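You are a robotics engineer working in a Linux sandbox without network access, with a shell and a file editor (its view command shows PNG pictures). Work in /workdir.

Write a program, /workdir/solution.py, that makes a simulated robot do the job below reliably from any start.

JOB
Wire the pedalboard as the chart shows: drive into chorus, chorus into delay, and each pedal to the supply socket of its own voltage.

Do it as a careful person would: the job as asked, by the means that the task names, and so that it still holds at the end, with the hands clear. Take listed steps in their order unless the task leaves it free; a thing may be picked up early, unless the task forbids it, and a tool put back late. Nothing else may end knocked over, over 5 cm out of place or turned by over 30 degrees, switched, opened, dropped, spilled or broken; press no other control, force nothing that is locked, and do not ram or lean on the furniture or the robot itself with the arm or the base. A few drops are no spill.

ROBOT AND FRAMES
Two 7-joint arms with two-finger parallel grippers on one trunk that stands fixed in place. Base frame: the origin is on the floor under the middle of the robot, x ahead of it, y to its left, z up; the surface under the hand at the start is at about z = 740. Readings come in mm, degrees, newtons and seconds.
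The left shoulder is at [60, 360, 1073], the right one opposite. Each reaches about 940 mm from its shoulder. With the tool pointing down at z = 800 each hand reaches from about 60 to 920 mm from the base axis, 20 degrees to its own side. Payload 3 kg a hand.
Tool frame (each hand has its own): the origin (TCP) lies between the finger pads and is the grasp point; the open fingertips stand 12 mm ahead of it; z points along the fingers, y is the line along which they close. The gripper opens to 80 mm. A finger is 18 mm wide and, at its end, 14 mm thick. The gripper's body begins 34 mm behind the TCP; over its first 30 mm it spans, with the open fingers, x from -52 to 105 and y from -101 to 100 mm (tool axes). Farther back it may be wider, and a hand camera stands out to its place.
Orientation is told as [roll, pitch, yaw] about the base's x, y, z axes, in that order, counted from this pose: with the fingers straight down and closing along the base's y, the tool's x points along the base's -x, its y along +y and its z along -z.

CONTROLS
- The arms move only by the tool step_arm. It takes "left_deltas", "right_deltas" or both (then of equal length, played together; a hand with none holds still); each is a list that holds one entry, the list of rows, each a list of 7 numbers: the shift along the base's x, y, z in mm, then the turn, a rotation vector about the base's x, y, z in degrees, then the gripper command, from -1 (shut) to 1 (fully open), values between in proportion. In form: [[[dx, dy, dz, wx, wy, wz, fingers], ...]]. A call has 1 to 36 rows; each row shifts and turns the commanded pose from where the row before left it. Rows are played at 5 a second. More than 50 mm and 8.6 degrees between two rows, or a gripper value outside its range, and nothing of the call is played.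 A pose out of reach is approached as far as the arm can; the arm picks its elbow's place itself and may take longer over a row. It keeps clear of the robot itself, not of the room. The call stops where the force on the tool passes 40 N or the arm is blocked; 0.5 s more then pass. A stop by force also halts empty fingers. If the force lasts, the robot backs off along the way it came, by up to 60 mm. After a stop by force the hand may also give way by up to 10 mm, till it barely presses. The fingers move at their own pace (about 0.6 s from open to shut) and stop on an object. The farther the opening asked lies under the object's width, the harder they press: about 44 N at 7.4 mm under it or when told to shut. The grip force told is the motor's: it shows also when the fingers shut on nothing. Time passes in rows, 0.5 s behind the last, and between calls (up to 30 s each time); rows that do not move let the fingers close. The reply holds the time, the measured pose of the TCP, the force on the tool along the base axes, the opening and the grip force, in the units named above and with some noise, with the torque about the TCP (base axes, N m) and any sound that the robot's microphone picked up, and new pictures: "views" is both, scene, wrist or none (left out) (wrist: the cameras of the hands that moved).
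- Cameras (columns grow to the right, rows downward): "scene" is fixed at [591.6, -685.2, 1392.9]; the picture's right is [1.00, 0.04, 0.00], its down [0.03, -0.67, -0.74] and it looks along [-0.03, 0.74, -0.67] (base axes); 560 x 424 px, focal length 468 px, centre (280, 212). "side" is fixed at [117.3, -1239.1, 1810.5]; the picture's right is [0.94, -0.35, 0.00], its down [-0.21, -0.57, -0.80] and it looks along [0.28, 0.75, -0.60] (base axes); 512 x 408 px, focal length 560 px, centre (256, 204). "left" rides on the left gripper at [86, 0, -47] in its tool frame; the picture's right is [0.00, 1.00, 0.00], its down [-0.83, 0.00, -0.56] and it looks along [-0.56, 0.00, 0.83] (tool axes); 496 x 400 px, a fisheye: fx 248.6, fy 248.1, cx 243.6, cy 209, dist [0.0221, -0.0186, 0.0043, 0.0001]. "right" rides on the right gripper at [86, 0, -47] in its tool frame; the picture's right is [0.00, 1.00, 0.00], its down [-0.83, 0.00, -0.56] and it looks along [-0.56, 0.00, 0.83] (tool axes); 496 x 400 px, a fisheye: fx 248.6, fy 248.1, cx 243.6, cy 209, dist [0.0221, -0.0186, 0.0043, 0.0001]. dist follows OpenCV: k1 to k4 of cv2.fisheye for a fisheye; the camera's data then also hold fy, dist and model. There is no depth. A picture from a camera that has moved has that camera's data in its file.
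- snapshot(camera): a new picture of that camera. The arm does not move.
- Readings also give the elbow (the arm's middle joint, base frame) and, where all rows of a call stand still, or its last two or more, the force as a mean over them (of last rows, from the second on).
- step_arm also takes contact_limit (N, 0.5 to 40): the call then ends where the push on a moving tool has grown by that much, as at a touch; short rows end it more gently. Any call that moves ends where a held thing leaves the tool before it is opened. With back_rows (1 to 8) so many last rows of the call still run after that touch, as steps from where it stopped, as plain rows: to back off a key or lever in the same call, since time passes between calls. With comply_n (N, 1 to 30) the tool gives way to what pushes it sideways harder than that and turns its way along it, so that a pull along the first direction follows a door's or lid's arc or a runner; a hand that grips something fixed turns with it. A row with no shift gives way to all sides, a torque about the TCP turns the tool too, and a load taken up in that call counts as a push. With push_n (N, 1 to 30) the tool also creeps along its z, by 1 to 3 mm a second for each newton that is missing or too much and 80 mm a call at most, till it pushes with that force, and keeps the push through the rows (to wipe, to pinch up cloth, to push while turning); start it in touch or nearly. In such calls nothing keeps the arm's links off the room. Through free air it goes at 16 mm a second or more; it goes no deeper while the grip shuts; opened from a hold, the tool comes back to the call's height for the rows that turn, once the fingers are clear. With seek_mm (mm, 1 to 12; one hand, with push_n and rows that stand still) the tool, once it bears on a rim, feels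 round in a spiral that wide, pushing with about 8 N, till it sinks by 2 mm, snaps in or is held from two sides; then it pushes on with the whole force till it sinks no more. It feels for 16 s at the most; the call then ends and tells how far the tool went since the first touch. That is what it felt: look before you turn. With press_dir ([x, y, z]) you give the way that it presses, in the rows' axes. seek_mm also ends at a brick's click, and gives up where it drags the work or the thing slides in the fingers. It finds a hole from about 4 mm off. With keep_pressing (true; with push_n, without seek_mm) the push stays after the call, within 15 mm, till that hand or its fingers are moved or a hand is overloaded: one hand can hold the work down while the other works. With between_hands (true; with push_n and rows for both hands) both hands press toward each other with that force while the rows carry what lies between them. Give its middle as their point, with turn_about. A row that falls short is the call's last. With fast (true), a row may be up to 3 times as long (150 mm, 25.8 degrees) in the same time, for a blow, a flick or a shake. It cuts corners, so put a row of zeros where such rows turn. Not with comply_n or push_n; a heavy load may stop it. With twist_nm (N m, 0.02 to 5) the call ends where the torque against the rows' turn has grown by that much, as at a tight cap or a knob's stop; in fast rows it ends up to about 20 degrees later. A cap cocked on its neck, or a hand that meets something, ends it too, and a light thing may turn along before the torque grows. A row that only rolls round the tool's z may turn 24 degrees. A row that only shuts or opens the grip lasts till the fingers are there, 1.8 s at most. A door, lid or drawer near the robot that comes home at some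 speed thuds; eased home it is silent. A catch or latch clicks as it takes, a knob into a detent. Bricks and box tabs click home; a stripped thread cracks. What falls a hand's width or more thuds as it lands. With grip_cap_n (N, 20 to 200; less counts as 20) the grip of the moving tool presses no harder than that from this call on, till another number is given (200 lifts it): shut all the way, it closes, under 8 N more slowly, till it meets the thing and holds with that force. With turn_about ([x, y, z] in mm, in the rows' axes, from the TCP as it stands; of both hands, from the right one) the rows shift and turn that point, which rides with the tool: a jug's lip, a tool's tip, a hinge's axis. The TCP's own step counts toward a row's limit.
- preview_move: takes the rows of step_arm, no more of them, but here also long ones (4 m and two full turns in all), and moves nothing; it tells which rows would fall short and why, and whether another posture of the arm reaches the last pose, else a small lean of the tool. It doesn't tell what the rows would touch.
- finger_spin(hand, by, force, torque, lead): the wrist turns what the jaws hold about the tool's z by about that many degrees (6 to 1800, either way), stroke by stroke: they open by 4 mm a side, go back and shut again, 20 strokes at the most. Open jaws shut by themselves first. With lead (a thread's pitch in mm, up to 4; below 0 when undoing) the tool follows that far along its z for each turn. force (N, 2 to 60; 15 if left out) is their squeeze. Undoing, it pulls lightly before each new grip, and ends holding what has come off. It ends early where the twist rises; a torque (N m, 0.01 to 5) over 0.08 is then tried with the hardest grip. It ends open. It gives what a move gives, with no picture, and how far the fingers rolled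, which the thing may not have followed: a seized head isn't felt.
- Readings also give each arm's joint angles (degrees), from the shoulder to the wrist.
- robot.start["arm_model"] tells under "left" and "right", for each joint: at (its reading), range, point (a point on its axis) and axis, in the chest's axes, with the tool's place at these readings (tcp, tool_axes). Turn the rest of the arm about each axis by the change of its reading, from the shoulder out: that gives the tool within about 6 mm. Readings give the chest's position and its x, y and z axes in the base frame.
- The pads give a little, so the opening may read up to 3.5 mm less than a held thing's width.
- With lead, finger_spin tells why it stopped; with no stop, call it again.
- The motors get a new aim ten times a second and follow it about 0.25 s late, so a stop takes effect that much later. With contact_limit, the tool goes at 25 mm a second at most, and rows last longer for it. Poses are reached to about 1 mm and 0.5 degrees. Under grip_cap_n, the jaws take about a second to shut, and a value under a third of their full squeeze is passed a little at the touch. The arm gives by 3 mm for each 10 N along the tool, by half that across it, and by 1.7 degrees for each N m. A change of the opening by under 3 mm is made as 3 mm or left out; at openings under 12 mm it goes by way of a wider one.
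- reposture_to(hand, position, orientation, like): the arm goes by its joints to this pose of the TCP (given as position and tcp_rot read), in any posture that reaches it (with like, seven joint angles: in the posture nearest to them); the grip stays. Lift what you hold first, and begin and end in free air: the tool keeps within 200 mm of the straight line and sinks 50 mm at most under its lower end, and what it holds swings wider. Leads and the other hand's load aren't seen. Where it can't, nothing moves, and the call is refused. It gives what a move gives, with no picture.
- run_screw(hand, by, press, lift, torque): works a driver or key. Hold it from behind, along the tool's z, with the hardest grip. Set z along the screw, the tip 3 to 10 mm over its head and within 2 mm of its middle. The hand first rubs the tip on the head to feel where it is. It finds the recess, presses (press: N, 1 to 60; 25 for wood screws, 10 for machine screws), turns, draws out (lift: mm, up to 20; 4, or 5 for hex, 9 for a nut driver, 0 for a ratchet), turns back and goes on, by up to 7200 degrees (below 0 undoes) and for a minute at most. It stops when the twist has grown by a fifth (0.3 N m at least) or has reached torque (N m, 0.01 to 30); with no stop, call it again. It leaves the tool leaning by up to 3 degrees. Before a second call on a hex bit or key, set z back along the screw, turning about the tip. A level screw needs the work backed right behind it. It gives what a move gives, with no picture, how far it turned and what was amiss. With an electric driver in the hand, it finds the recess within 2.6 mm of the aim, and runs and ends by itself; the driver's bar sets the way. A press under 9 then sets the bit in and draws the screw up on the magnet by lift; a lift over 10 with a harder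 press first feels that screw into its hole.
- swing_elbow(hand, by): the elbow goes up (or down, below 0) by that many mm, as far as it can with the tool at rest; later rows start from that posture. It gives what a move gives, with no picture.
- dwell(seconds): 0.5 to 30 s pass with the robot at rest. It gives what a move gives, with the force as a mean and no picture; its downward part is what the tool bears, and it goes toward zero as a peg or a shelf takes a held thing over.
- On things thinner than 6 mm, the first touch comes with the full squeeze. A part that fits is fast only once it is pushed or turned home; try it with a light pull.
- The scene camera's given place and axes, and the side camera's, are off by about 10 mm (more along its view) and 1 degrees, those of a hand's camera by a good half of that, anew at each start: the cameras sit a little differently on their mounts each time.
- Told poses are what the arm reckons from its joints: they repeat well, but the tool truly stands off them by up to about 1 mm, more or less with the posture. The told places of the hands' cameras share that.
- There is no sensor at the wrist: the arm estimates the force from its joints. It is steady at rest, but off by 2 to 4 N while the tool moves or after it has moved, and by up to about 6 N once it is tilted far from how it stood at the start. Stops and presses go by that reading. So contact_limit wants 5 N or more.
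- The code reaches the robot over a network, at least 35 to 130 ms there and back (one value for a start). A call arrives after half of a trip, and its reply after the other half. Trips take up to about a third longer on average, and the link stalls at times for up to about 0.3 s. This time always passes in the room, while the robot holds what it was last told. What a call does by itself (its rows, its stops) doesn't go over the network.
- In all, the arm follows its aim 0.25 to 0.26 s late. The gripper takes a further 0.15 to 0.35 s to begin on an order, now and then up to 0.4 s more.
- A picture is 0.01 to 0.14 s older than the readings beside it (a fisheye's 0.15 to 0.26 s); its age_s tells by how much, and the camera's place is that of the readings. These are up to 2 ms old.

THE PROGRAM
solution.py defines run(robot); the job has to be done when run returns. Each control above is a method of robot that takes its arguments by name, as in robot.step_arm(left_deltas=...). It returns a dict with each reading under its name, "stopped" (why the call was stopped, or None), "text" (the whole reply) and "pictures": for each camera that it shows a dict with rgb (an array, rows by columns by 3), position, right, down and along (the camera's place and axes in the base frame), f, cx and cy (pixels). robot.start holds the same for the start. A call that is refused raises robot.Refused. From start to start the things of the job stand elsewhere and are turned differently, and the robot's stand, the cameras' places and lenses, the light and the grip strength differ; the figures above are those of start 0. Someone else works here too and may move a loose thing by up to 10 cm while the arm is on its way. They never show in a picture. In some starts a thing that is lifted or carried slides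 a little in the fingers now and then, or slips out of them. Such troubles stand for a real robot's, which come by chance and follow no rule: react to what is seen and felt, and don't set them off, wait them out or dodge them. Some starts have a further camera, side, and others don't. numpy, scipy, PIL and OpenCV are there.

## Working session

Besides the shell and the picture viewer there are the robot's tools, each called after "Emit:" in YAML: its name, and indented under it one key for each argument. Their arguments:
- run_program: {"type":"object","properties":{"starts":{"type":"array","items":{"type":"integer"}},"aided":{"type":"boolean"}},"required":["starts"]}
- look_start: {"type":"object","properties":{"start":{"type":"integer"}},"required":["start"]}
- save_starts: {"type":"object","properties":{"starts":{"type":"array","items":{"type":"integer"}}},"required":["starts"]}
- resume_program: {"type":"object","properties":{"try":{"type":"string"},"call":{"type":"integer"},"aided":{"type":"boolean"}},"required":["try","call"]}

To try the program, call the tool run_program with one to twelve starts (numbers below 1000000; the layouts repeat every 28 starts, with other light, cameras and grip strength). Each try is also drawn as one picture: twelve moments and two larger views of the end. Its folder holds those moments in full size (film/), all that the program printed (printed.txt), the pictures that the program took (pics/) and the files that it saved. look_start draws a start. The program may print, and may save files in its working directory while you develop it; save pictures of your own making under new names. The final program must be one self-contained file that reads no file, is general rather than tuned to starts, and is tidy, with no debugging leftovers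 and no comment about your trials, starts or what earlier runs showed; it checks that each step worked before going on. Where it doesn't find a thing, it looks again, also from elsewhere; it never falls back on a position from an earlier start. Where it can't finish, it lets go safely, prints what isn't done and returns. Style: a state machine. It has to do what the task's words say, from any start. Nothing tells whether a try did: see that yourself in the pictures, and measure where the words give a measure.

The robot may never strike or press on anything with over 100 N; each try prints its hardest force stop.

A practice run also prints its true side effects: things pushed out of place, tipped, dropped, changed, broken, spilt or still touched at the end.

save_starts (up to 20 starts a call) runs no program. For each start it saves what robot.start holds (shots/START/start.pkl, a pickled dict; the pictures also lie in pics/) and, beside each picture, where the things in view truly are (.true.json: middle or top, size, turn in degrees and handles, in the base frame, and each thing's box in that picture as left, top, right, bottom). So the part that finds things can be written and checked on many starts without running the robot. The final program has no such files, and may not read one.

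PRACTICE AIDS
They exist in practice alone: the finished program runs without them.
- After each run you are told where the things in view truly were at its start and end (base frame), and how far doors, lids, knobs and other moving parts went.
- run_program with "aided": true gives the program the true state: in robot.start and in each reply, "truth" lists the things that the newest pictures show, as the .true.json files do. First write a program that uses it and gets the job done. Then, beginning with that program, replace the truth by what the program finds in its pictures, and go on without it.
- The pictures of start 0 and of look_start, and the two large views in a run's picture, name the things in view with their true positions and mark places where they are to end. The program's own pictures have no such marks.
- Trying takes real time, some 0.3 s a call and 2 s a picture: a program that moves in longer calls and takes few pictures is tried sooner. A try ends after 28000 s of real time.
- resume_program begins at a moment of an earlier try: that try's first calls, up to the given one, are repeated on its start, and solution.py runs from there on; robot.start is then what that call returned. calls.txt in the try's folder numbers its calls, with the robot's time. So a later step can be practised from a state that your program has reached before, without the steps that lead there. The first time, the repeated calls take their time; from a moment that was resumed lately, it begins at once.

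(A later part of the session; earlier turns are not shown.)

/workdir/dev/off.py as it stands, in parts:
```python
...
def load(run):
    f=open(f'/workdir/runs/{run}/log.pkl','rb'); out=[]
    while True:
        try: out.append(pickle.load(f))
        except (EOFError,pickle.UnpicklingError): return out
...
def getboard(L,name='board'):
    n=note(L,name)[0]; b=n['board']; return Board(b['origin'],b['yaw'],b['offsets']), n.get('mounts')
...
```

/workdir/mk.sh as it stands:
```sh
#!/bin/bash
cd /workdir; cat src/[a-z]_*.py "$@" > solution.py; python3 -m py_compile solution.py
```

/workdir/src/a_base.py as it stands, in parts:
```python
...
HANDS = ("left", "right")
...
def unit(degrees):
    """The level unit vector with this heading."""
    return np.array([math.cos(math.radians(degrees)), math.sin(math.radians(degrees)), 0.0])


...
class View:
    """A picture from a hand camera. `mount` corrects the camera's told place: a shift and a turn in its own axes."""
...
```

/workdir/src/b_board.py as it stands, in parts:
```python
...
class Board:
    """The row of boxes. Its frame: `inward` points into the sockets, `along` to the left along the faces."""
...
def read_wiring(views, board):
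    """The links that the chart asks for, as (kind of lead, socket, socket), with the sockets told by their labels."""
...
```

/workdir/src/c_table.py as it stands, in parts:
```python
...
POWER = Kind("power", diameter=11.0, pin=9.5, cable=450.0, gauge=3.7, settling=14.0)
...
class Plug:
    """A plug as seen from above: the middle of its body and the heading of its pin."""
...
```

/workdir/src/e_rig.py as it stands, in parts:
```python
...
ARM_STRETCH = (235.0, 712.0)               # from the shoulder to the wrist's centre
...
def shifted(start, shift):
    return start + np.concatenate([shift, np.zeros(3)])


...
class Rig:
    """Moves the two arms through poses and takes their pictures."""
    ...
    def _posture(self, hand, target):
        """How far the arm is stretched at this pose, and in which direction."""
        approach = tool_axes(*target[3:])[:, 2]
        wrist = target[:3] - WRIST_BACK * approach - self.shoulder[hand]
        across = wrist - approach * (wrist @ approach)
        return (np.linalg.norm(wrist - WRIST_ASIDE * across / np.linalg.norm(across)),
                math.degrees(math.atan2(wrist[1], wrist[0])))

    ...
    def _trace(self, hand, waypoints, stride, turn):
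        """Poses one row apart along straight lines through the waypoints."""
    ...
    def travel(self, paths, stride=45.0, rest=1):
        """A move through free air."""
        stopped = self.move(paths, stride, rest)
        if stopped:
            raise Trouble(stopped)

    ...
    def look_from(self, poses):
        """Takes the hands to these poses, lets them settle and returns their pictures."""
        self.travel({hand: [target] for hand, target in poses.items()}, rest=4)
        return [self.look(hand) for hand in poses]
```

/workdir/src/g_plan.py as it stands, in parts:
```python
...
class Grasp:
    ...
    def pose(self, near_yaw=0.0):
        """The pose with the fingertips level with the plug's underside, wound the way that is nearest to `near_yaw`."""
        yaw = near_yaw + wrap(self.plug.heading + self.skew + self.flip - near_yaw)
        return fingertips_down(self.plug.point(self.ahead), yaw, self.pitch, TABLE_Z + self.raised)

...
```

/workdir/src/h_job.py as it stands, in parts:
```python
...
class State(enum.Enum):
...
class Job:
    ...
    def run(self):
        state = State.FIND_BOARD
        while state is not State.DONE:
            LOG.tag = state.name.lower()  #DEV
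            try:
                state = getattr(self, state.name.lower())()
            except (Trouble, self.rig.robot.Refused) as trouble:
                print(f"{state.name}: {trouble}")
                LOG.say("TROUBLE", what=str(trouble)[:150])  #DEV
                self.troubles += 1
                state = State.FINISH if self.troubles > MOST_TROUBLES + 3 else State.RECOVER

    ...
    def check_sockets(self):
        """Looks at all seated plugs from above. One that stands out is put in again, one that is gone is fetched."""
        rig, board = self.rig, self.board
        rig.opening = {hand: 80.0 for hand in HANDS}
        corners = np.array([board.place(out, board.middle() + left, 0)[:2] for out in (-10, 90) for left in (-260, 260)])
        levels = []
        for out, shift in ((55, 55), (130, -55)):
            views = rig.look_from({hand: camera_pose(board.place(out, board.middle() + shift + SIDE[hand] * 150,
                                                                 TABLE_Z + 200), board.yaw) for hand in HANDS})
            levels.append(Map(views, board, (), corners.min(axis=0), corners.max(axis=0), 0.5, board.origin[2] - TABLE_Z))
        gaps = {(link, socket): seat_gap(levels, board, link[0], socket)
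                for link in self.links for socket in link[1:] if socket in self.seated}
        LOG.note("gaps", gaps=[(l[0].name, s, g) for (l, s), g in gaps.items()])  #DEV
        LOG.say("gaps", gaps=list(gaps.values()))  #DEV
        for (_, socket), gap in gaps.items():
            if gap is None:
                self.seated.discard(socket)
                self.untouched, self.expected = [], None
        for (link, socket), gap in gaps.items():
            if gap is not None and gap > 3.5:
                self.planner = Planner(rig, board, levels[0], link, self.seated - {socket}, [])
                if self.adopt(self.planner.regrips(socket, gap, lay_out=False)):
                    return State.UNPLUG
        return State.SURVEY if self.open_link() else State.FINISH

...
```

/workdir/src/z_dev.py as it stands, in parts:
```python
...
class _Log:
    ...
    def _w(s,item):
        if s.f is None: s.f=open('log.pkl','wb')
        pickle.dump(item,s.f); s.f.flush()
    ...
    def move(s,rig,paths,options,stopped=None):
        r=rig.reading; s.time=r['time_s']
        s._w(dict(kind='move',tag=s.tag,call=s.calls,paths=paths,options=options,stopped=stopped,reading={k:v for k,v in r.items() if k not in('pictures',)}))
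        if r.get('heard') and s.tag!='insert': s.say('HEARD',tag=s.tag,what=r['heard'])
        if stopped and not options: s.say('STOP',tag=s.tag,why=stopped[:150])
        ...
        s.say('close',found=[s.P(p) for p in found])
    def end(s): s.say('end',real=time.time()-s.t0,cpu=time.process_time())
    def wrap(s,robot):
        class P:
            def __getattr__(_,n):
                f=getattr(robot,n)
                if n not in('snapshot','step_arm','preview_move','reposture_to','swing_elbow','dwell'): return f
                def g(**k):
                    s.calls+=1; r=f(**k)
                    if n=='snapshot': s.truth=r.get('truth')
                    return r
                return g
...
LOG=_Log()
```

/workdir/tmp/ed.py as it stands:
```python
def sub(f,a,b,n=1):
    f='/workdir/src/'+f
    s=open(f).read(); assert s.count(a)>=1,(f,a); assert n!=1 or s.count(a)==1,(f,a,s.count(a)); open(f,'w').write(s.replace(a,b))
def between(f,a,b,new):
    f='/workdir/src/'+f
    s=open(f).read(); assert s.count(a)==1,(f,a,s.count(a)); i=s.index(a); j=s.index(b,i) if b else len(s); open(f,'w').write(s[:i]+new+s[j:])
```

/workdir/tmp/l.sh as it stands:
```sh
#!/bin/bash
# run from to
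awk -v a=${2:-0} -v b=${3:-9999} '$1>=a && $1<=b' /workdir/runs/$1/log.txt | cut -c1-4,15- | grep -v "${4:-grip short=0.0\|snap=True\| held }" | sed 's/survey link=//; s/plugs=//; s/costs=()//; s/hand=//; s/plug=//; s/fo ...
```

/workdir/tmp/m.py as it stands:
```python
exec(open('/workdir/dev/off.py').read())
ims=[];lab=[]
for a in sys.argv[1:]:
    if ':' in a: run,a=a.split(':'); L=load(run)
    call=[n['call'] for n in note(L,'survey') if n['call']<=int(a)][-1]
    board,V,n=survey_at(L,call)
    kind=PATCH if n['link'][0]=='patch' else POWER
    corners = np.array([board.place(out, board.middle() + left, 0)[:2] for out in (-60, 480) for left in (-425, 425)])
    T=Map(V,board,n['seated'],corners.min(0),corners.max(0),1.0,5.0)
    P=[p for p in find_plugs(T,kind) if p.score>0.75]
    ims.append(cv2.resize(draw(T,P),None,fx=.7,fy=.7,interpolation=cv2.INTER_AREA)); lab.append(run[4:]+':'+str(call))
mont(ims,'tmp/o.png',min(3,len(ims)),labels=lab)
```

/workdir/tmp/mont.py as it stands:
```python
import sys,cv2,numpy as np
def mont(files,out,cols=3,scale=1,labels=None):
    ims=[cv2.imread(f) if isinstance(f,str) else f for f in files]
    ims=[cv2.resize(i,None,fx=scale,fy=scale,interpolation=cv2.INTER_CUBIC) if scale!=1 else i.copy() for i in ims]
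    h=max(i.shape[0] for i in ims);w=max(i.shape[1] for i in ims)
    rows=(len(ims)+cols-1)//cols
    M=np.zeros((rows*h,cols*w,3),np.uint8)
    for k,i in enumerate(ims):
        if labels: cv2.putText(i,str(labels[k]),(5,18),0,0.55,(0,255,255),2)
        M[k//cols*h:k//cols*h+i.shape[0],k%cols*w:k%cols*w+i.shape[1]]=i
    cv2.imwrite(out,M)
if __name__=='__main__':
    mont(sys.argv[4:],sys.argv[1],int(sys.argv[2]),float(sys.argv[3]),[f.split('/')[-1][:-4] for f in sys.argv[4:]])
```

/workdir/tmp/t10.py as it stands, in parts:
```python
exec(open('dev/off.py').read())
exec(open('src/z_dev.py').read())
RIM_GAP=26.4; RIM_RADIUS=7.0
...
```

View /workdir/tmp/o.png

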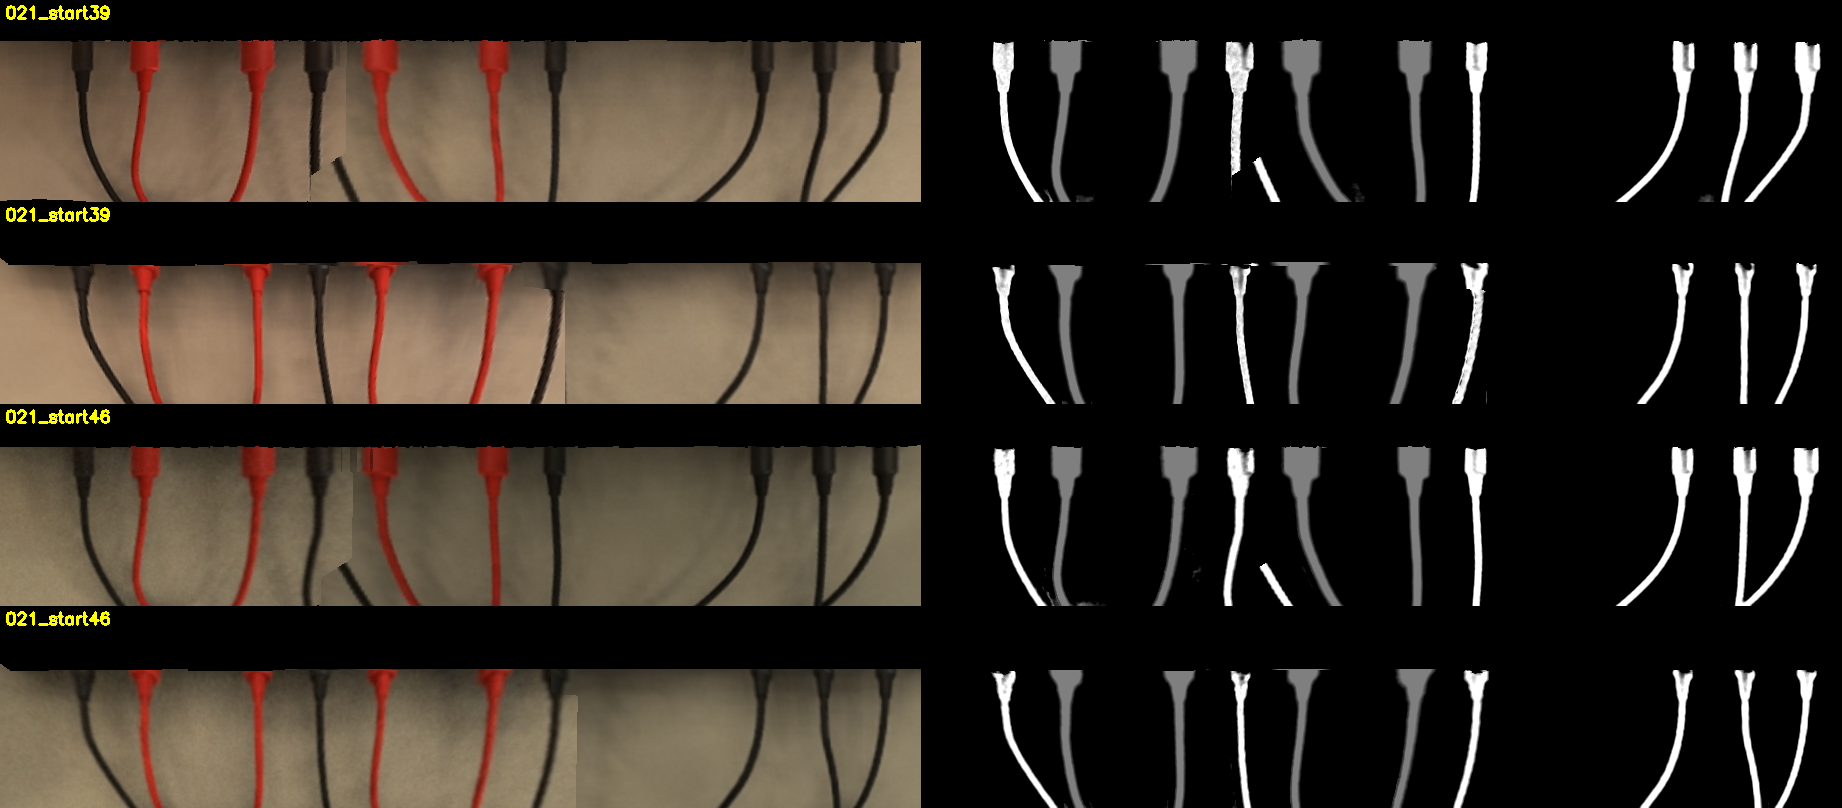

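```bash
cd /workdir && python3 - <<'E'
exec(open('tmp/ed.py').read())
H='h_job.py'
sub(H,"for out, shift in ((55, 55), (130, -55)):","for out, shift in ((50, 55), (70, -55)):")
sub(H,"TABLE_Z + 200), board.yaw) for hand in HANDS})\n            levels","TABLE_Z + 200), board.yaw, -4) for hand in HANDS})\n            levels")
sub('e_rig.py','''        """Takes the hands to these poses, lets them settle and returns their pictures."""
        self.travel({hand: [target] for hand, target in poses.items()}, rest=4)
''','''        """Takes the hands to these poses, or as near as they reach, lets them settle and returns their pictures."""
        paths = {}
        for hand, target in poses.items():
            stretch, bearing = self._posture(hand, target)
            paths[hand] = [shifted(target, -max(stretch - ARM_STRETCH[1] + 10, 0) * unit(bearing))]
        self.travel(paths, rest=4)
''')
sub(H,"        state = State.FIND_BOARD\n        while","        state = State.FIND_BOARD\n        state = LOG.resume(self, state)  #DEV\n        while")
sub('z_dev.py',"    def end(s):",'''    def resume(s,job,state):
        if job.rig.reading['time_s']<1: return state
        run,call,name=open('/workdir/resume.txt').read().split(); f=open(f'/workdir/runs/{run}/log.pkl','rb'); L=[]
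        try:
            while True: L.append(pickle.load(f))
        except EOFError: pass
        n=[e for e in L if e['kind']=='note' and e['name']=='board'][0]; b=n['board']; s._w(n)
        job.board=Board(b['origin'],b['yaw'],b['offsets']); job.rig.mounts=n['mounts']
        job.links=read_wiring([View(e['hand'],e['picture'],n['mounts'][e['hand']],e['pose'],e['width']) for e in L if e['kind']=='look' and e['tag']=='find_board'],job.board)
        nxt=[e for e in L if e['kind']=='note' and e['name'] in('survey','gaps') and e['call']>=int(call)][0]
        job.seated=set(nxt['seated']) if 'seated' in nxt else {g[1] for g in nxt['gaps']}
        job.expected=nxt.get('expected'); job.untouched=[Plug(POWER,c,h,1) for c,h in nxt.get('untouched',[])]
        for e in L:
            if e['kind']=='move' and e['call']<=int(call):
                for h,p in e['paths'].items():
                    if len(p): job.rig.winding[h]=p[-1][5]
        return State[name]
    def end(s):''')
sub('z_dev.py',"        class P:\n","        robot.start.setdefault('arm_model',pickle.load(open('/workdir/shots/0/start.pkl','rb'))['arm_model'])\n        class P:\n")
E
./mk.sh; tmp/l.sh 021_start43 255 290 | head -20; tmp/l.sh 021_start28 0 321 | tail -42
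```

```text
264 power n=12 (671,-59@-93:0.93 465,345@104:0.79) exp=[469.7 338.9]
266 PLAN right 671,-59@-93:0.93 g=(-2.5 12 -10 0) yaw=-81 to=(supply 1) cost=21.3
268 close (672,-59@-92:0.90 672,-49@87:0.74)
285 power n=3 (587,-290@-54:0.93) costs=(6.4 45 46.6) exp=[420.9 189.2]
287 PLAN right 587,-290@-54:0.93 g=(-2.5 12 -10 0) yaw=-41.5 to=(delay 1) cost=8.8
289 close (588,-290@-53:0.96 584,-285@126:0.80)
 62 close (485,-327@-106:0.93 485,-322@78:0.75)
 72 seek off=[-5.9 -0.6 0.1 0.1 0. -0.5] snap=False w=12.6
 82 patch n=3 (480,63@-126:0.98) costs=(-22.5 24.3 31.4) exp=[447.2 90.9]
 84 PLAN left 480,63@-126:0.98 g=(-2.5 0 0 0) yaw=-125.8 to=(chorus 0) cost=2
 86 close (481,63@-126:0.95)
102 patch n=2 (685,317@86:0.96 672,85@-92:0.89) exp=[447.2 90.9]
104 PLAN left 685,317@86:0.96 g=(-2.5 0 30 0) yaw=86.2 to=[529.3 329.9 754.9 0. 30. 86.2] cost=27.7
106 close (684,317@87:0.97)
122 patch n=2 (636,147@-32:0.99 523,335@91:0.99) exp=[529.3 329.9]
124 PLAN left 523,335@91:0.99 g=(-2.5 0 0 0) yaw=90.9 to=(delay 0) cost=4.6
126 close (523,335@91:0.96)
144 patch n=1 (472,95@128:0.98) costs=(-8.2 45) exp=[447.2 74.9]
146 PLAN right 472,95@128:0.98 g=(-2.5 0 0 0) yaw=127.6 to=(chorus 2) cost=8.1
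148 close (472,95@126:0.97)
156 seek off=[-9.2 0.4 0.1 -0.8 0.3 -0.4] snap=False w=12.4
167 repost right a=(22 14.2 -20.2 115.8 5.7 69.3 -1.5) b=(12 13.5 -9.7 115.8 3.1 69.1 0.5)
167 power n=7 (532,-326@-81:0.97 445,156@89:0.96 649,-216@-89:0.99 651,274@88:0.95 565,-113@-87:0.98 619,365@70:0.93) exp=[447.2 74.9]
169 PLAN right 532,-326@-81:0.97 g=(-2.5 0 0 0) yaw=-80.9 to=(supply 0) cost=3
171 close (531,-326@-83:0.90 530,-320@100:0.75)
188 power n=5 () costs=(9.9 15 28.3) exp=[320.5 171.2]
194 power n=7 (309,124@107:0.91) costs=(-35.3 9.9 14.4) exp=[320.5 171.2]
196 PLAN left 309,124@107:0.91 g=(-2.5 -12 10 -180) yaw=-85.2 to=(drive 1) cost=10.1
198 close (308,126@104:0.80)
205 seek off=[-1.2 -1.1 -1.8 -0.4 -1.7 0.5] snap=False w=9.6
207 push off=[ 1.3 -1. -2. -0.6 -2.5 0.6] snap=False w=9.6
210 seek off=[-1. -0.2 -1.8 0.4 -2.2 -1.3] snap=False w=9.6
220 power n=11 (651,274@88:0.99 649,-215@-90:0.98 565,-113@-87:0.97 619,365@70:0.95) exp=[320.5 171.2]
222 PLAN left 619,365@70:0.95 g=(-2.5 0 0 0) yaw=70.2 to=(chorus 1) cost=5.2
224 close (618,365@70:0.98)
241 power n=4 (372,-212@-89:0.76) costs=(-5 25.2 31) exp=[ 320.2 -226. ]
243 PLAN right 372,-212@-89:0.76 g=(-2.5 12 0 0) yaw=-77.2 to=(supply 2) cost=21.1
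245 close (372,-213@-84:0.97)
260 power n=2 (649,-215@-91:0.99 652,274@87:0.97) exp=[ 320.2 -226. ]
262 PLAN left 652,274@87:0.97 g=(13 0 15 0) yaw=86.8 to=[530.1 305.4 753.9 0. 15. 86.8] cost=28.6
264 close (650,275@90:0.99)
281 power n=5 (651,-173@-78:1.00 529,292@86:0.97) exp=[530.1 305.4]
283 PLAN right 529,292@86:0.97 g=(-2.5 0 -10 0) yaw=85.6 to=(supply 1) cost=5.5
285 close (528,293@87:0.96)
302 power n=8 (336,171@116:0.66) costs=(23.5 45 47.9) exp=[320.5 140.2]
304 PLAN right 336,171@116:0.66 g=(-2.5 -12 0 0) yaw=104.4 to=(delay 1) cost=29.9
306 close (333,162@124:0.99)
321 gaps gaps=(None 0.5 0 0 None None None None None None)
```

```bash
cd /workdir && cat > tmp/s.py <<'E'
# truth of seated plugs at the first check + seek log
exec(open('/workdir/dev/off.py').read())
for run in sys.argv[1:]:
    L=load(run); b,_=getboard(L); V=[e for e in L if e['kind']=='look' and e['tag']=='check_sockets'][:4]
    if not V: continue
    T={}
    for e in V:
        for t in e['truth'] or []:
            if t['name'].endswith('plug'): T[round(t['centre'][1])]=t
    fx=round(b.origin[0]/10)*10
    print(run[4:],' '.join('%s%.0f/%.0f/%.0f'%(t['name'][1],t['centre'][0]-fx+(3 if 'patch' in t['name'] else 13),t['centre'][2]-776,t.get('tilt',90)-90) for k,t in sorted(T.items(),reverse=True)), t if run==sys.argv[1] else '')
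E
python3 tmp/s.py $(cd runs; ls -d 021* 018_start2 018_start3 018_start5); for s in runs/021*; do awk -v s=${s:14} '/gaps/{exit} /PLAN/{p=$7" "$8" "$9" "$10} /snap=False/{print s,$0,p}' $s/log.txt; done | cut -c1-130
```

```text
start2 o0/0/-1 a0/0/0 a0/0/0 o0/0/0 a0/0/0 a0/0/0 o0/0/-1 o0/0/-1 o0/0/-1 o0/0/0 {'name': 'wiring chart', 'centre': [979.0, -90.0, 873.0], 'size': [420.0, 193.0, 265.0], 'yaw': -90.0, 'tilt': 0, 'foot_top_z': [740.0, 1005.0]}
start3 o0/0/0 a0/0/0 a0/0/0 o0/0/0 a0/0/0 a0/0/-1 o0/0/-1 o0/0/-2 o0/0/0 o0/0/0 
start5 o0/0/0 a0/0/0 a0/0/0 o0/0/1 a0/0/-1 a0/0/0 o0/0/-1 o0/0/-1 o0/0/0 o0/0/-1 
start28 o-1/-1/2 a0/0/0 a0/0/0 o0/0/0 a0/0/0 a0/0/0 o0/1/-2 o0/0/0 o0/0/0 o0/0/-1 
start29 o0/0/0 a0/0/0 a0/0/0 o0/0/0 a0/0/0 a0/0/0 o0/0/0 o0/0/-1 o0/0/-1 o0/0/-1 
start32 o0/0/0 a0/0/0 a0/0/0 o0/0/0 a0/0/0 a0/0/0 o0/0/-1 o-2/0/-1 o0/0/0 o0/0/0 
start34 o0/0/-1 a0/0/0 a0/0/0 o0/0/0 a0/0/0 a0/0/0 o0/0/-1 o0/0/-1 o0/0/-1 o0/0/-1 
start39 o0/0/-1 a0/0/0 a0/0/0 o0/0/0 a0/0/0 a0/0/0 o0/1/-2 o0/0/-1 o0/0/0 o0/0/-1 
start40 o0/0/-1 a0/0/0 a0/0/-1 o0/0/-1 a0/0/-1 a0/0/0 o0/0/-1 o0/0/-1 o0/-1/2 o0/0/-1 
start41 o0/0/0 o-92/-30/0 a0/0/0 a0/0/0 a0/0/0 a0/0/1 o0/0/-1 o0/0/0 o0/0/-1 o0/0/-1 
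start43 o0/0/0 a0/0/0 a0/0/0 o0/0/0 a0/0/0 a0/0/0 o0/0/-1 o-1/-1/2 o0/0/0 o0/0/0 
start45 o-1/1/-2 a0/0/0 a0/0/0 o0/0/0 a0/0/0 a0/0/0 o0/0/0 o0/0/-1 o0/0/-1 o0/0/-1 
start46 o0/0/0 a0/0/0 a0/0/0 o0/0/0 a0/0/0 a0/0/0 o0/0/-1 o0/0/-1 o0/0/-1 o0/0/0 
start52 o0/0/-1 a0/0/0 a0/0/1 o0/0/-1 a0/0/0 a0/0/0 o0/0/-1 o0/0/0 o0/0/0 o0/0/-1 
28  72  110  234 seek off=[-5.9 -0.6  0.1  0.1  0.  -0.5] snap=False w=12.6 g=(-2.5 0 -10 0.0)
28 156  268  536 seek off=[-9.2  0.4  0.1 -0.8  0.3 -0.4] snap=False w=12.4 g=(-2.5 0 0 0.0)
28 205  374  724 seek off=[-1.2 -1.1 -1.8 -0.4 -1.7  0.5] snap=False w=9.6 g=(-2.5 -12 10.0 -180)
28 207  377  729 push off=[ 1.3 -1.  -2.  -0.6 -2.5  0.6] snap=False w=9.6 g=(-2.5 -12 10.0 -180)
28 210  393  767 seek off=[-1.  -0.2 -1.8  0.4 -2.2 -1.3] snap=False w=9.6 g=(-2.5 -12 10.0 -180)
29 115  203  434 seek off=[-6.8 -0.9  0.1 -0.9  1.  -0.4] snap=False w=12.5 g=(-2.5 12 -10 0.0)
35 102  187  387 seek off=[-15.    0.8   0.2   0.9   1.1  -1.4] snap=False w=12.8 g=(-2.5 0 0 0.0)
35 431  893 1789 seek off=[-4.   0.5 -1.5 -0.3  1.7  0.2] snap=False w=9.6 g=(-2.5 0 0 0.0)
39  72  115  251 seek off=[-8.   0.8  0.7  0.3 -0.3  0.5] snap=False w=12.7 g=(-2.5 0 0 0.0)
40  72  114  246 seek off=[-5.8  0.1 -0.2  0.4 -0.1  0.2] snap=False w=12.8 g=(-2.5 0 0 0.0)
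41 258  512  988 seek off=[-7.3 -0.  -5.4 -0.5  0.8 -1. ] snap=False w=9.9 g=(-2.5 12 0 0.0)
41 261  534 1044 seek off=[-6.5 -0.3 -8.3  0.   0.7  0.1] snap=False w=10.0 g=(-2.5 12 0 0.0)
45  72  111  231 seek off=[-6.3  0.8 -0.6 -0.1 -0.4  0.3] snap=False w=12.5 g=(-2.5 0 0 0.0)
46  71  116  258 seek off=[-7.7  0.3 -0.1  0.3  0.5  0.1] snap=False w=12.6 g=(-2.5 0 0 0.0)
52  87  150  322 seek off=[-9.3  0.5  0.2  0.8  0.3  0.3] snap=False w=12.4 g=(-2.5 0 0 0.0)
```

```bash
cd /workdir && for s in 32 43 45 28; do awk -v s=$s '/gaps/&&!g{g=1;print "--"} /PLAN/{p=$5" "$7" "$8" "$9" "$10" "$12" "$13} /seek/&&/w=(9|10)/{print s,$1,$5,$6,$7,$8,$9,$10,$11,$12,$13,p}' runs/021_start$s/log.txt; done | cut -c1-130; python3 - <<'E'
exec(open('/workdir/dev/off.py').read())
L=load('021_start32'); last={}
for e in L:
    if e['kind']=='look' and e['truth']:
        for t in e['truth']:
            if t['name']=='power plug' and t['centre'][2]>770 and t['centre'][0]>750:
                y=round(t['centre'][1]/31.0); v=t['centre'][0]
                if last.get(y)!=v: print(e['call'],e['tag'],t['centre'],t['tilt'],end=' ; '); last[y]=v
E
```

```text
32 177 off=[ 0.4 -0.1 -0.5 0.2 1. 0.1] snap=True w=9.7 hand=left g=(-2.5 0 0 0.0) to=(drive 1)
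32 202 off=[ 5.3 0.1 -0.6 0.4 -1.9 -0.1] snap=True w=9.7 hand=right g=(-2.5 0 10.0 180) to=(supply 0)
32 223 off=[ 0.2 0. -0.8 -0.4 1.6 -0.3] snap=True w=9.7 hand=right g=(-2.5 0 0 0.0) to=(supply 2)
32 242 off=[ 1.5 0.4 -0.9 -0.2 -1.7 -0.3] snap=True w=9.7 hand=left g=(-2.5 0 10.0 -180) to=(chorus 1)
32 263 off=[ 1.1 -0.2 -0.4 -0.3 1.1 0.1] snap=True w=9.7 hand=right g=(-2.5 12 -10 0.0) to=(supply 1)
32 282 off=[ 0.1 0. 0.1 -0.4 1.5 -0.4] snap=True w=9.9 hand=right g=(-2.5 0 -10 0.0) to=(delay 1)
--
43 156 off=[ 0.8 0.3 0.2 -0.6 1.2 0. ] snap=True hand=right g=(-2.5 0 0 0.0) to=(supply 0)
43 175 off=[-0.6 0.2 -0.3 0.3 1.3 0.1] snap=True w=9.7  hand=left g=(-2.5 -12 0 0.0) to=(drive 1)
43 196 off=[ 0.9 0.1 -0.1 0.1 1. -0.1] snap=True w=9.7 hand=left g=(-2.5 0 0 0.0) to=(chorus 1)
43 215 off=[ 0.9 -0. -0.5 -0.3 0.9 0.1] snap=True w=9.9 hand=right g=(-2.5 0 0 0.0) to=(supply 2)
43 277 off=[ 0.3 0.4 -0.4 -0.7 3. 0.1] snap=True w=9.5 hand=right g=(-2.5 12 -10 0.0) to=(supply 1)
43 296 off=[ 0.6 0.5 0.3 -0.6 1.4 0.1] snap=True w=9.7 hand=right g=(-2.5 12 -10 0.0) to=(delay 1)
--
45 180 off=[ 2.4 0.8 0.1 0.6 1. -0.2] snap=True w=9.6 hand=left g=(-2.5 0 0 0.0) to=(drive 1)
45 199 off=[ 1.9 1.3 -0.5 -0.4 1.7 -0.3] snap=True w=9.6 hand=right g=(-2.5 0 0 0.0) to=(supply 0)
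45 220 off=[ 1.7 1.2 -0.3 -0.3 1.2 0.2] snap=True w=9.6 hand=right g=(-2.5 0 0 0.0) to=(supply 2)
45 239 off=[ 1.7 0.9 0.1 -0.8 -2.4 -0.1] snap=True w=9.1 hand=left g=(-2.5 -12 10.0 -180) to=(chorus 1)
45 280 off=[ 1.4 1.1 -0.5 -0.2 0.8 0.4] snap=True w=9.6 hand=right g=(-2.5 0 0 0.0) to=(supply 1)
45 299 off=[-0.4 1.3 -0.8 -0.3 0.9 -0.2] snap=True w=9.6  hand=right g=(-2.5 0 0 0.0) to=(delay 1)
--
28 180 off=[ 1.2 -0.3 -0.5 -0.3 1.1 -0.1] snap=True w=9.6 hand=right g=(-2.5 0 0 0.0) to=(supply 0)
28 205 off=[-1.2 -1.1 -1.8 -0.4 -1.7 0.5] snap=False w=9.6  hand=left g=(-2.5 -12 10.0 -180) to=(drive 1)
28 210 off=[-1. -0.2 -1.8 0.4 -2.2 -1.3] snap=False w=9.6  hand=left g=(-2.5 -12 10.0 -180) to=(drive 1)
28 233 off=[ 2.3 -0.8 -0.1 0.3 1.2 -0.1] snap=True w=9.6 hand=left g=(-2.5 0 0 0.0) to=(chorus 1)
28 252 off=[-0.6 -0.7 -0.1 0. 0.7 0.3] snap=True w=9.6  hand=right g=(-2.5 12 0 0.0) to=(supply 2)
28 313 off=[ 1.5 -0.5 -0.4 -0.2 0.8 -0.2] snap=True w=9.8 hand=right g=(-2.5 -12 0 0.0) to=(delay 1)
--
181 survey [767.0, 200.0, 776.0] 90 ; 206 survey [765.0, -139.0, 777.0] 88 ; 227 survey [767.0, -201.0, 776.0] 89 ; 246 survey [767.0, 82.0, 776.0] 90 ; 267 survey [767.0, -170.0, 776.0] 89 ; 286 check_sockets [767.0, -36.0, 776.0] 89 ; 374 survey [765.0, 82.0, 776.0] 90 ; 374 survey [766.0, -200.0, 776.0] 90 ; 420 survey [766.0, -170.0, 775.0] 94 ; 445 survey [765.0, -200.0, 775.0] 94 ; 471 survey [765.0, -170.0, 775.0] 94 ; 
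```

```bash
cd /workdir && cat > tmp/a10.py <<'E'
exec(open('/workdir/dev/off.py').read())
import re
R={}
for run in sorted(glob.glob('runs/021*')):
    C={}
    for l in open(run+'/log.txt'):
        if ' gaps ' in l: break
        m=re.search(r'close found=\((-?\d+),(-?\d+)@(-?\d+)',l)
        if m: C[int(l.split()[0])]=list(map(float,m.groups()))
    L=load(run[5:])
    for i,e in enumerate(L):
        if e['kind']=='look' and e['tag']=='approach' and e['call'] in C:
            x,y,h=C[e['call']]; kind=L[i+1]['plug'][0]
            g=[m for m in L[i:i+4] if m['kind']=='move' and m['tag']=='grip']
            if not g: continue
            tr=min([t for t in e['truth'] if t['name']==kind+' plug'],key=lambda t:np.hypot(t['centre'][0]-x,t['centre'][1]-y))
            d=np.array([x,y])-(np.array(tr['centre'][:2])-(9.75 if kind=='patch' else 0)*unit(h)[:2])
            R.setdefault((kind,round(e['pose'][4]/5)*5,abs(wrap(e['pose'][5]-h))>90),[]).append([d@unit(h)[:2],d@unit(h+90)[:2],tr['tilt']-90])
for k,v in sorted(R.items()): v=np.array(v); print(k,len(v),v.mean(0),v.std(0),np.abs(v).max(0))
print(np.array(R['power',10,True]).T); print(np.array(R['power',0,False])[:,2])
E
python3 tmp/a10.py; tmp/l.sh 021_start35 36 460 | grep -v "close (.*[0-9])\|repost" | cut -c1-120
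```

```text
('patch', -20, np.False_) 1 [1.2 0.7 0. ] [0. 0. 0.] [1.2 0.7 0. ]
('patch', -10, np.False_) 9 [0.  0.1 0. ] [0.7 0.7 0. ] [1.2 1.3 0. ]
('patch', 0, np.False_) 47 [-0.1  0.4 -0.7] [1.  1.  1.9] [2.  2.5 8. ]
('patch', 15, np.False_) 5 [-0.7 -0.3  0. ] [0.6 0.5 0. ] [1.4 1.  0. ]
('power', -20, np.False_) 1 [  3.1   0.6 -21. ] [0. 0. 0.] [ 3.1  0.6 21. ]
('power', -10, np.False_) 17 [0.3 0.4 0. ] [0.8 0.9 0. ] [3.  2.1 0. ]
('power', 0, np.False_) 54 [-0.  -0.1 -0. ] [1.1 0.9 0.3] [2.2 3.2 2. ]
('power', 10, np.True_) 6 [2.  0.2 0. ] [2.5 0.3 0. ] [6.7 0.6 0. ]
('power', 15, np.False_) 2 [0.5 0.4 0. ] [0.5 0.6 0. ] [1. 1. 0.]
[[ 2.2 -1.   6.7  1.   0.   2.9]
 [ 0.5  0.1  0.3 -0.2  0.   0.6]
 [ 0.   0.   0.   0.   0.   0. ]]
[ 0.  0.  0.  0.  0.  0.  0.  0.  0.  0.  0.  0.  0.  0.  0.  0.  0.  0. -2.  0.  0.  0.  0.  0.  0.  0.  0.  0.  0.  0.  0.  0.  0.  0.  0.  0.  0.  0.  0.  0.  0.  0.  0.  0.  0.  0.  0.  0.  0.
  0.  0.  0.  0.  0.]
 40 PLAN RAKE left a=[661.1 155.3 755.4 0. -20. -0.1] b=[518.6 119.9 755.4 0. -20. -0.1] cost=3.7
 40 patch n=4 (652,215@94:0.96 670,-17@-88:0.89) exp=None
 43 rake short=0 w=0
 52 patch n=4 (526,179@76:0.99 639,12@-26:0.96 626,-23@99:0.97 667,-252@-80:0.92) exp=None
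 54 PLAN left 526,179@76:0.99 g=(-2.5 12 0 0) yaw=88.2 to=(drive 2) cost=20.2
 60 !! the fingers shut to 20.4 mm, which isn't the plug
 68 patch n=4 (526,179@82:0.99 642,11@-21:0.97 627,-23@100:0.97 668,-252@-81:0.92) exp=[523.8 176. ]
 70 PLAN right 668,-252@-81:0.92 g=(13 0 30 0) yaw=-80.9 to=[ 509.9 -340.8 754.9 0. 30. -80.9] cost=32.3
 88 patch n=4 (507,-330@-85:0.99 562,-114@56:0.99 526,179@82:0.99 642,10@-21:0.96) exp=[ 509.9 -340.8]
 90 PLAN left 562,-114@56:0.99 g=(-2.5 0 0 0) yaw=56.4 to=(drive 2) cost=7.4
102 seek off=[-15. 0.8 0.2 0.9 1.1 -1.4] snap=False w=12.8
112 patch n=3 (437,148@-171:0.99) costs=(-26.2 28.4 30.5) exp=[432.8 128.9]
114 PLAN left 437,148@-171:0.99 g=(-2.5 0 0 0) yaw=-170.7 to=(chorus 0) cost=2.4
133 patch n=2 (526,179@82:0.99 642,10@-21:0.96) exp=[432.8 128.9]
135 PLAN right 526,179@82:0.99 g=(-2.5 12 0 0) yaw=94.3 to=(delay 0) cost=19.1
141 !! the fingers shut to 19.3 mm, which isn't the plug
149 patch n=2 (526,181@87:0.99 642,7@-18:0.97) exp=[524.4 176.2]
151 PLAN left 642,7@-18:0.97 g=(-2.5 25 -20 0) yaw=7.1 to=[506.4 311.8 754.4 0. -20. 7.1] cost=32.5
169 patch n=2 (527,159@-31:1.00 501,324@32:0.98) exp=[506.4 311.8]
171 PLAN left 501,324@32:0.98 g=(-2.5 0 0 0) yaw=31.9 to=(delay 0) cost=3.6
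191 patch n=2 (471,-22@112:0.99) costs=(-6.8 44.4 45) exp=[432.6 36.4]
193 PLAN right 471,-22@112:0.99 g=(-2.5 0 0 0) yaw=112 to=(chorus 2) cost=2.6
199 grip short=2.7 crowded=False dz=2.7
214 power n=15 (484,-284@-87:0.97 461,205@87:0.96 542,-149@-81:1.00 567,320@54:0.90 545,-284@-96:0.98 509,202@70:0.77) e
216 PLAN left 484,-284@-87:0.97 g=(-2.5 0 -10 0) yaw=-87.4 to=(drive 1) cost=3.6
235 power n=16 () costs=(20.2 25.7 28.7) exp=[ 319.4 -108.4]
241 power n=16 () costs=(19.7 25.7 28.7) exp=[ 319.4 -108.4]
247 power n=15 () costs=(31.1 36.5 46.5) exp=[ 319.4 -108.4]
249 PLAN left 665,200@-0:1.00 g=(-2.5 0 0 0) yaw=-0.1 to=(drive 1) cost=1.4
254 HEARD tag=unplug what=pop
267 power n=16 (533,-144@-61:0.78) costs=(7.7 26.7 27.9) exp=[ 319.4 -108.4]
273 power n=16 (533,-144@-61:0.78) costs=(8.1 27.1 27.9) exp=[ 319.4 -108.4]
279 power n=17 (532,-143@-60:0.75) costs=(14.9 34.3 37.1) exp=[ 319.4 -108.4]
281 PLAN right 532,-143@-60:0.75 g=(-2.5 12 0 0) yaw=-48 to=(supply 0) cost=45.4
287 grip short=6.5 crowded=True dz=6.5
287 !! the fingers came down on something beside the plug
295 power n=16 (533,-144@-60:0.78) costs=(6.8 24.7 29.3) exp=[ 319.4 -108.4]
301 power n=16 (533,-144@-60:0.78) costs=(7 24.7 29.3) exp=[ 319.4 -108.4]
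307 power n=17 (532,-143@-61:0.77) costs=(12 30.6 36.7) exp=[ 319.4 -108.4]
309 PLAN left 665,200@-0:1.00 g=(-2.5 0 0 0) yaw=-0.1 to=(drive 1) cost=1.4
314 HEARD tag=unplug what=pop
327 power n=16 (571,-212@-88:0.76) costs=(26 37.8 40.4) exp=[ 394. -152.9]
329 PLAN left 571,-212@-88:0.76 g=(-2.5 0 -10 0) yaw=-88.5 to=(supply 0) cost=24.5
331 close ()
331 !! the plug isn't where it was seen
338 power n=17 (570,-212@-89:0.75) costs=(27.2 37.6 41.7) exp=[ 394. -152.9]
344 power n=17 (570,-212@-89:0.75) costs=(27.2 37.6 41.7) exp=[ 394. -152.9]
350 power n=15 (570,-212@-93:0.76) costs=(23.5 33.7 36.6) exp=[ 394. -152.9]
352 PLAN left 665,200@-0:1.00 g=(-2.5 0 0 0) yaw=-0.1 to=(drive 1) cost=2.3
357 HEARD tag=unplug what=pop
370 power n=17 (561,-205@-64:0.97) costs=(-3.7 34.1 35.6) exp=[ 475.5 -178.7]
372 PLAN right 561,-205@-64:0.97 g=(-2.5 0 0 0) yaw=-63.7 to=(supply 0) cost=13.3
389 power n=15 (546,-147@-79:1.00 568,321@54:0.91 599,-283@-85:0.97 510,197@96:0.76) exp=[ 475.5 -178.7]
391 PLAN right 599,-283@-85:0.97 g=(-2.5 0 0 0) yaw=-85.3 to=(supply 2) cost=1.4
410 power n=7 (357,92@70:0.79) costs=(0.7 15.4 34.2) exp=[319.8 109.2]
412 PLAN right 357,92@70:0.79 g=(-2.5 -12 0 0) yaw=57.8 to=(chorus 1) cost=11.6
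414 close ()
414 !! the plug isn't where it was seen
420 power n=10 (357,92@71:0.80) costs=(0.1 15.1 34.5) exp=[319.8 109.2]
422 PLAN right 357,92@71:0.80 g=(-2.5 0 0 0) yaw=70.7 to=(chorus 1) cost=28.3
431 seek off=[-4. 0.5 -1.5 -0.3 1.7 0.2] snap=False w=9.6
441 power n=11 (490,-140@-96:0.97) exp=[319.8 109.2]
443 PLAN left 490,-140@-96:0.97 g=(-2.5 0 -10 0) yaw=-96.1 to=(supply 1) cost=6.2
457 end real=1935.5 cpu=105.4
```

```bash
cd /workdir && python3 tmp/m.py 021_start35:214 235 267 327 370 410; for s in runs/021*; do awk -v s=${s:14} '/gaps/{exit} /costs=\([-0-9]/&&/power/{k=$0; sub(/.*plugs=/,"",k); sub(/costs=.*exp=/,"",k); if(k!=o) printf "%s %s; ", s,k; o=k}' $s/log.txt; echo; done | sed 's/:[01]\.[0-9]*//g; s/\.[0-9]//g; s/  */ /g' | cut -c1-220
```

```text
28 () [320 171]; 28 (309,124@107) [320 171]; 28 (372,-212@-89) [ 320 -226. ]; 28 (336,171@116) [320 140]; 
29 () [371 -57]; 29 (319,-15@-137) [371 -57]; 29 (410,-151@-85) [ 371 -175]; 29 (376,138@98) [371 190]; 29 (374,149@96) [371 190]; 
32 () [ 421 -108]; 32 (391,-79@-156) [ 421 -108]; 32 (459,122@102) [421 107]; 32 (467,187@115) [421 138]; 
34 (376,-94@-82) [ 321 -110]; 34 () [ 321 -228]; 34 (465,-318@-97) [ 321 -228]; 34 (399,193@102) [321 138]; 
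35 () [ 319 -108]; 35 (533,-144@-61) [ 319 -108]; 35 (532,-143@-60) [ 319 -108]; 35 (533,-144@-60) [ 319 -108]; 35 (532,-143@-61) [ 319 -108]; 35 (571,-212@-88) [ 394. -152]; 35 (570,-212@-89) [ 394. -152]; 35 (570,-212@
39 (331,-76@-102) [ 320 -108]; 39 (386,169@112) [321 107]; 39 (335,154@119) [321 138]; 
40 (359,167@119) [320 120]; 40 (358,95@122) [320 58]; 40 (339,113@128) [320 89]; 
41 (406,-27@-83) [370 -57]; 41 (546,250@72) [371 159]; 41 (627,234@72) [371 190]; 41 (349,194@141) [371 190]; 
43 (505,287@109) [420 220]; 43 (673,-267@-69) [ 420 -177]; 43 (587,-290@-54) [420 189]; 
45 (533,-138@-81) [371. -60]; 45 (399,160@99) [370 156]; 45 (439,233@100) [370 187]; 
46 (448,-29@-82) [370 -9]; 46 (391,-126@-104) [ 370 -127]; 46 (388,196@155) [370 238]; 
52 (403,-134@-88) [ 321 -109]; 52 (408,178@112) [321 108]; 52 (352,174@119) [321 139]; 
```

View /workdir/tmp/o.png

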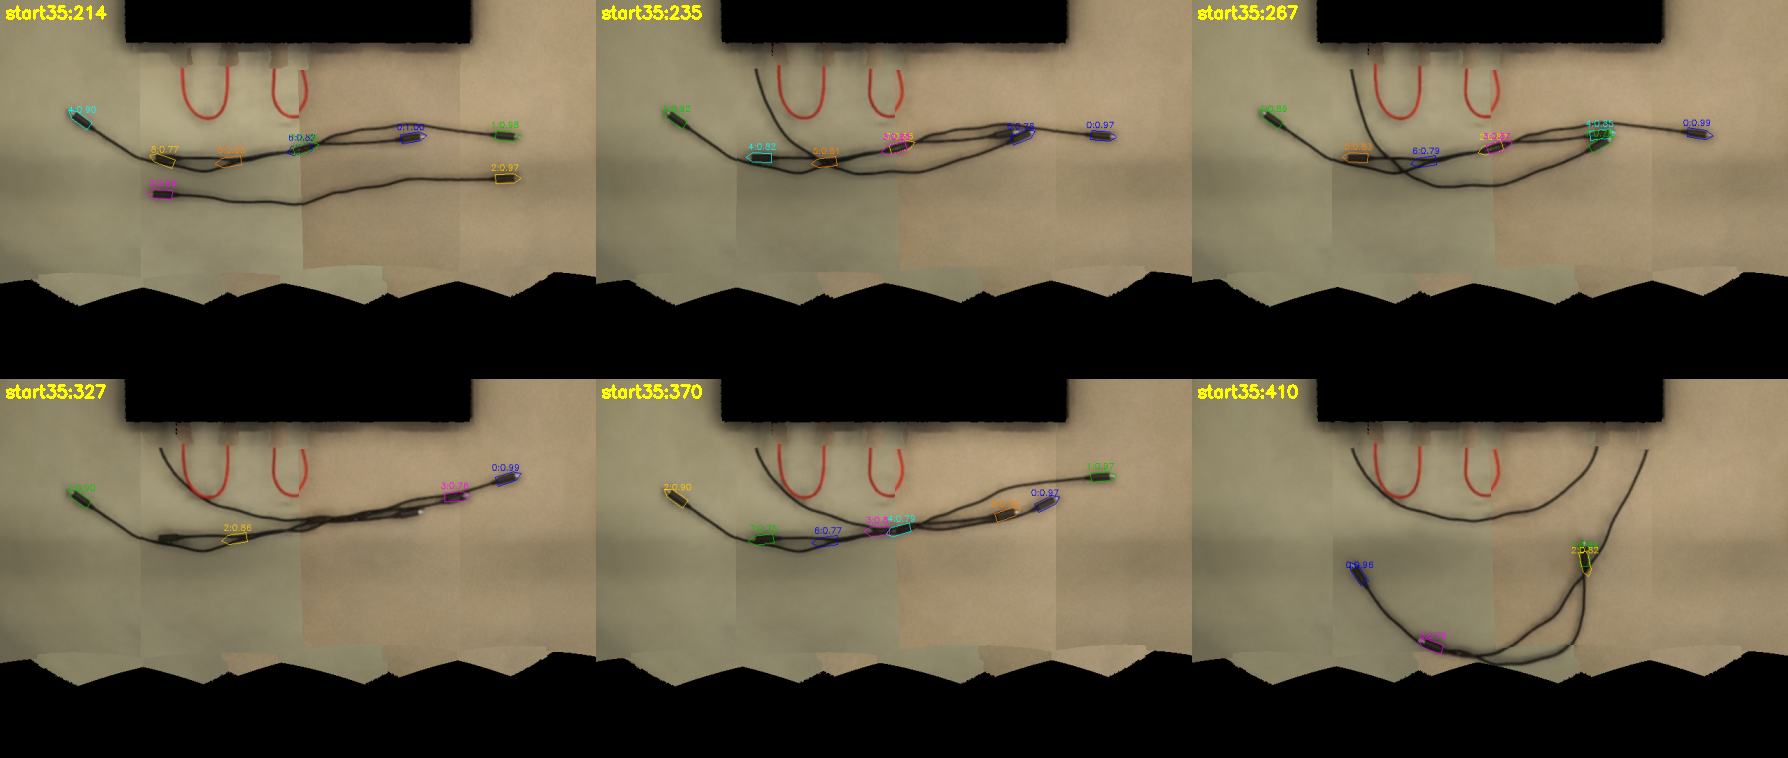

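```bash
cd /workdir && cat dev/e8.py; python3 - <<'E'
exec(open('/workdir/dev/off.py').read())
L=load('021_start35')
for e in L:
    if e['kind']=='move' and 222<=e['call']<=226: print(e['call'],e['tag'],{h:np.array(p) for h,p in e['paths'].items()},e['reading']['time_s'])
E
sed -n 222,227p runs/021_start35/calls.txt
```

```text
np.set_printoptions(suppress=True,precision=1)
def grab2(rig,h,xy,yaw,opening,up):
    rig.opening[h]=opening
    rig.move({h:[pose([*xy,830],yaw),pose([*xy,768],yaw)]}); st(rig,h,'above')
    why=rig.move({h:[pose([*xy,745],yaw)]},stride=2,contact_limit=6); st(rig,h,'touch')
    p=rig.pose(h); p[2]=max(p[2]+0.7,752.3+up)
    rig.move({h:[p]}); rig.opening[h]=0; rig.move({h:[]},rest=5); st(rig,h,'shut'); return rig.pose(h)[2]
def put2(rig,h,sock,kind,dz):
    x=sock[0]-kind.nose-4; z=sock[2]+dz
    rig.move({h:[pose([x,sock[1],z])]},stride=12,rest=2); st(rig,h,'aim'); rig.look(h)
    why=rig.move({h:[]},rest=4,push_n=20,seek_mm=8,press_dir=[1,0,0]); st(rig,h,'seek',str(why)[30:70])
    if 'snap' not in rig.sounds[-1]:
        p=rig.pose(h); p[4]-=math.degrees((p[2]-z)/40)*(kind is PATCH); p[2]=z; p[1]=sock[1]
        rig.move({h:[p]},stride=2,rest=1); p[0]=sock[0]-5
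        why=rig.move({h:[p]},stride=3,contact_limit=28); st(rig,h,'push',why)
        rig.move({h:[rig.pose(h)]})
    rig.opening[h]=kind.diameter+7; rig.move({h:[]},rest=4); rig.move({h:[rig.pose(h)+[0,0,70,0,0,0]]},stride=15); st(rig,h,'off')
def lay(sock,kind,side,turn,hang,n=6):
    L=kind.cable+kind.heel; pts=[]; p=np.array([sock[0]-kind.nose-4,sock[1],0.]); arc=min(L*0.6,260)
    ts=np.linspace(0,L-90,n+1)
    for k,t in enumerate(ts):
        yaw=-side*turn*min(1,t/arc)
        if k: p=p-unit((yaw+pts[-1][5])/2)*ts[1]
        pts.append(pose([p[0],p[1],812+(hang-72)*(t/ts[-1])**1.3],yaw))
    return pts[::-1]
def run(robot):
    rig=Rig(LOG.wrap(robot)); park={h:pose([330,SIDE[h]*400,1050]) for h in HANDS}
    rig.move({'right':[park['right']],'left':[pose([500,0,900],-119)]}); h='left'
    z=grab2(rig,h,[497,-74],-119,28,4.3)
    rig.move({h:[pose([497,-74,812],-119),pose([570,-75,812],-65),pose([632,-4,812],0)]},stride=25); st(rig,h,'front'); shot(rig,'patch')
    put2(rig,h,[680,-4.3,776.4],PATCH,6.5)
    h='right'
    rig.move({'left':[park['left']],h:[pose([530,-320,900],-81)]}); shot(rig,'patch')
    z=grab2(rig,h,[531,-325],-81,25,4.3)
    path=lay([680,-169.4],POWER,1,75,510); print(np.array(path))
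    rig.move({h:[pose([531,-325,800],-81),path[0]]},stride=35,rest=5); st(rig,h,'up'); shot(rig,'power'); shot(rig,'power','side')
    rig.move({h:path[1:4]},stride=30); shot(rig,'power')
    rig.move({h:path[4:]},stride=30); shot(rig,'power')
    put2(rig,h,[680,-169.4,776.4],POWER,z-745.5)
    rig.move({h:[park[h]]}); r=shot(rig,'power')
222 grip {'left': array([], dtype=float64)} 414.2
223 carry {'left': array([[ 484.6, -282.4,  822. ,   -0.2,  -10.1,  -88.7],
       [ 363.8,  -31.8, 1260. ,    0. ,  -10. ,   35. ]])} 418.6
225 carry {'left': array([[ 402.4,   34.8, 1149.7,    0. ,  -10. ,   43.3],
       [ 442.4,  100.5, 1047.5,    0. ,  -10. ,   52.4],
       [ 497.3,  154.1,  955.1,    0. ,  -10. ,   35. ],
       [ 565.9,  188.4,  876.1,    0. ,  -10. ,   17.5],
       [ 641.7,  200.1,  822. ,    0. ,  -10. ,   -0.1]])} 439.3
226 insert {'left': array([[646.9, 200.1, 821.4,   0. , -10. ,  -0.1],
       [646.9, 200.1, 786.1,   0. , -10. ,  -0.1]])} 440.9
222 414.2 s step_arm
223 418.6 s step_arm
224 433.3 s dwell
225 439.3 s step_arm
226 440.9 s step_arm
227 445.3 s step_arm
```

```bash
cd /workdir && cat > dev/e9.py <<'E'
def tail(rig,old=[]):
    r=rig.robot.snapshot(camera='scene'); P=[t for t in r['truth'] if t['name']=='power plug']
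    if not old: old+=[t['centre'] for t in P if t['centre'][2]<752]
    print(round(r['time_s'],1),rig.pose('left')[[0,1,2,5]].round(),[(np.array(t['centre']),t['tilt']) for t in P if min(np.linalg.norm(np.subtract(t['centre'],o)) for o in old)>3 and np.linalg.norm(t['centre']-rig.pose('left')[:3])>30])
def run(robot):
    rig=Rig(LOG.wrap(robot)); tail(rig); tail(rig)
    way=[[ 402.4,   34.8, 1149.7,    0. ,  -10. ,   43.3],[ 442.4,  100.5, 1047.5,    0. ,  -10. ,   52.4],[ 497.3,  154.1,  955.1,    0. ,  -10. ,   35. ],[ 565.9,  188.4,  876.1,    0. ,  -10. ,   17.5],[ 641.7,  200.1,  822. ,    0. ,  -10. ,   -0.1]]
    for p in rig._trace('left',np.array(way),70,20)[1:]:
        rig.move({'left':[p]},stride=30,rest=0); tail(rig)
E
./mk.sh dev/e9.py
```

```text
(no output)
```

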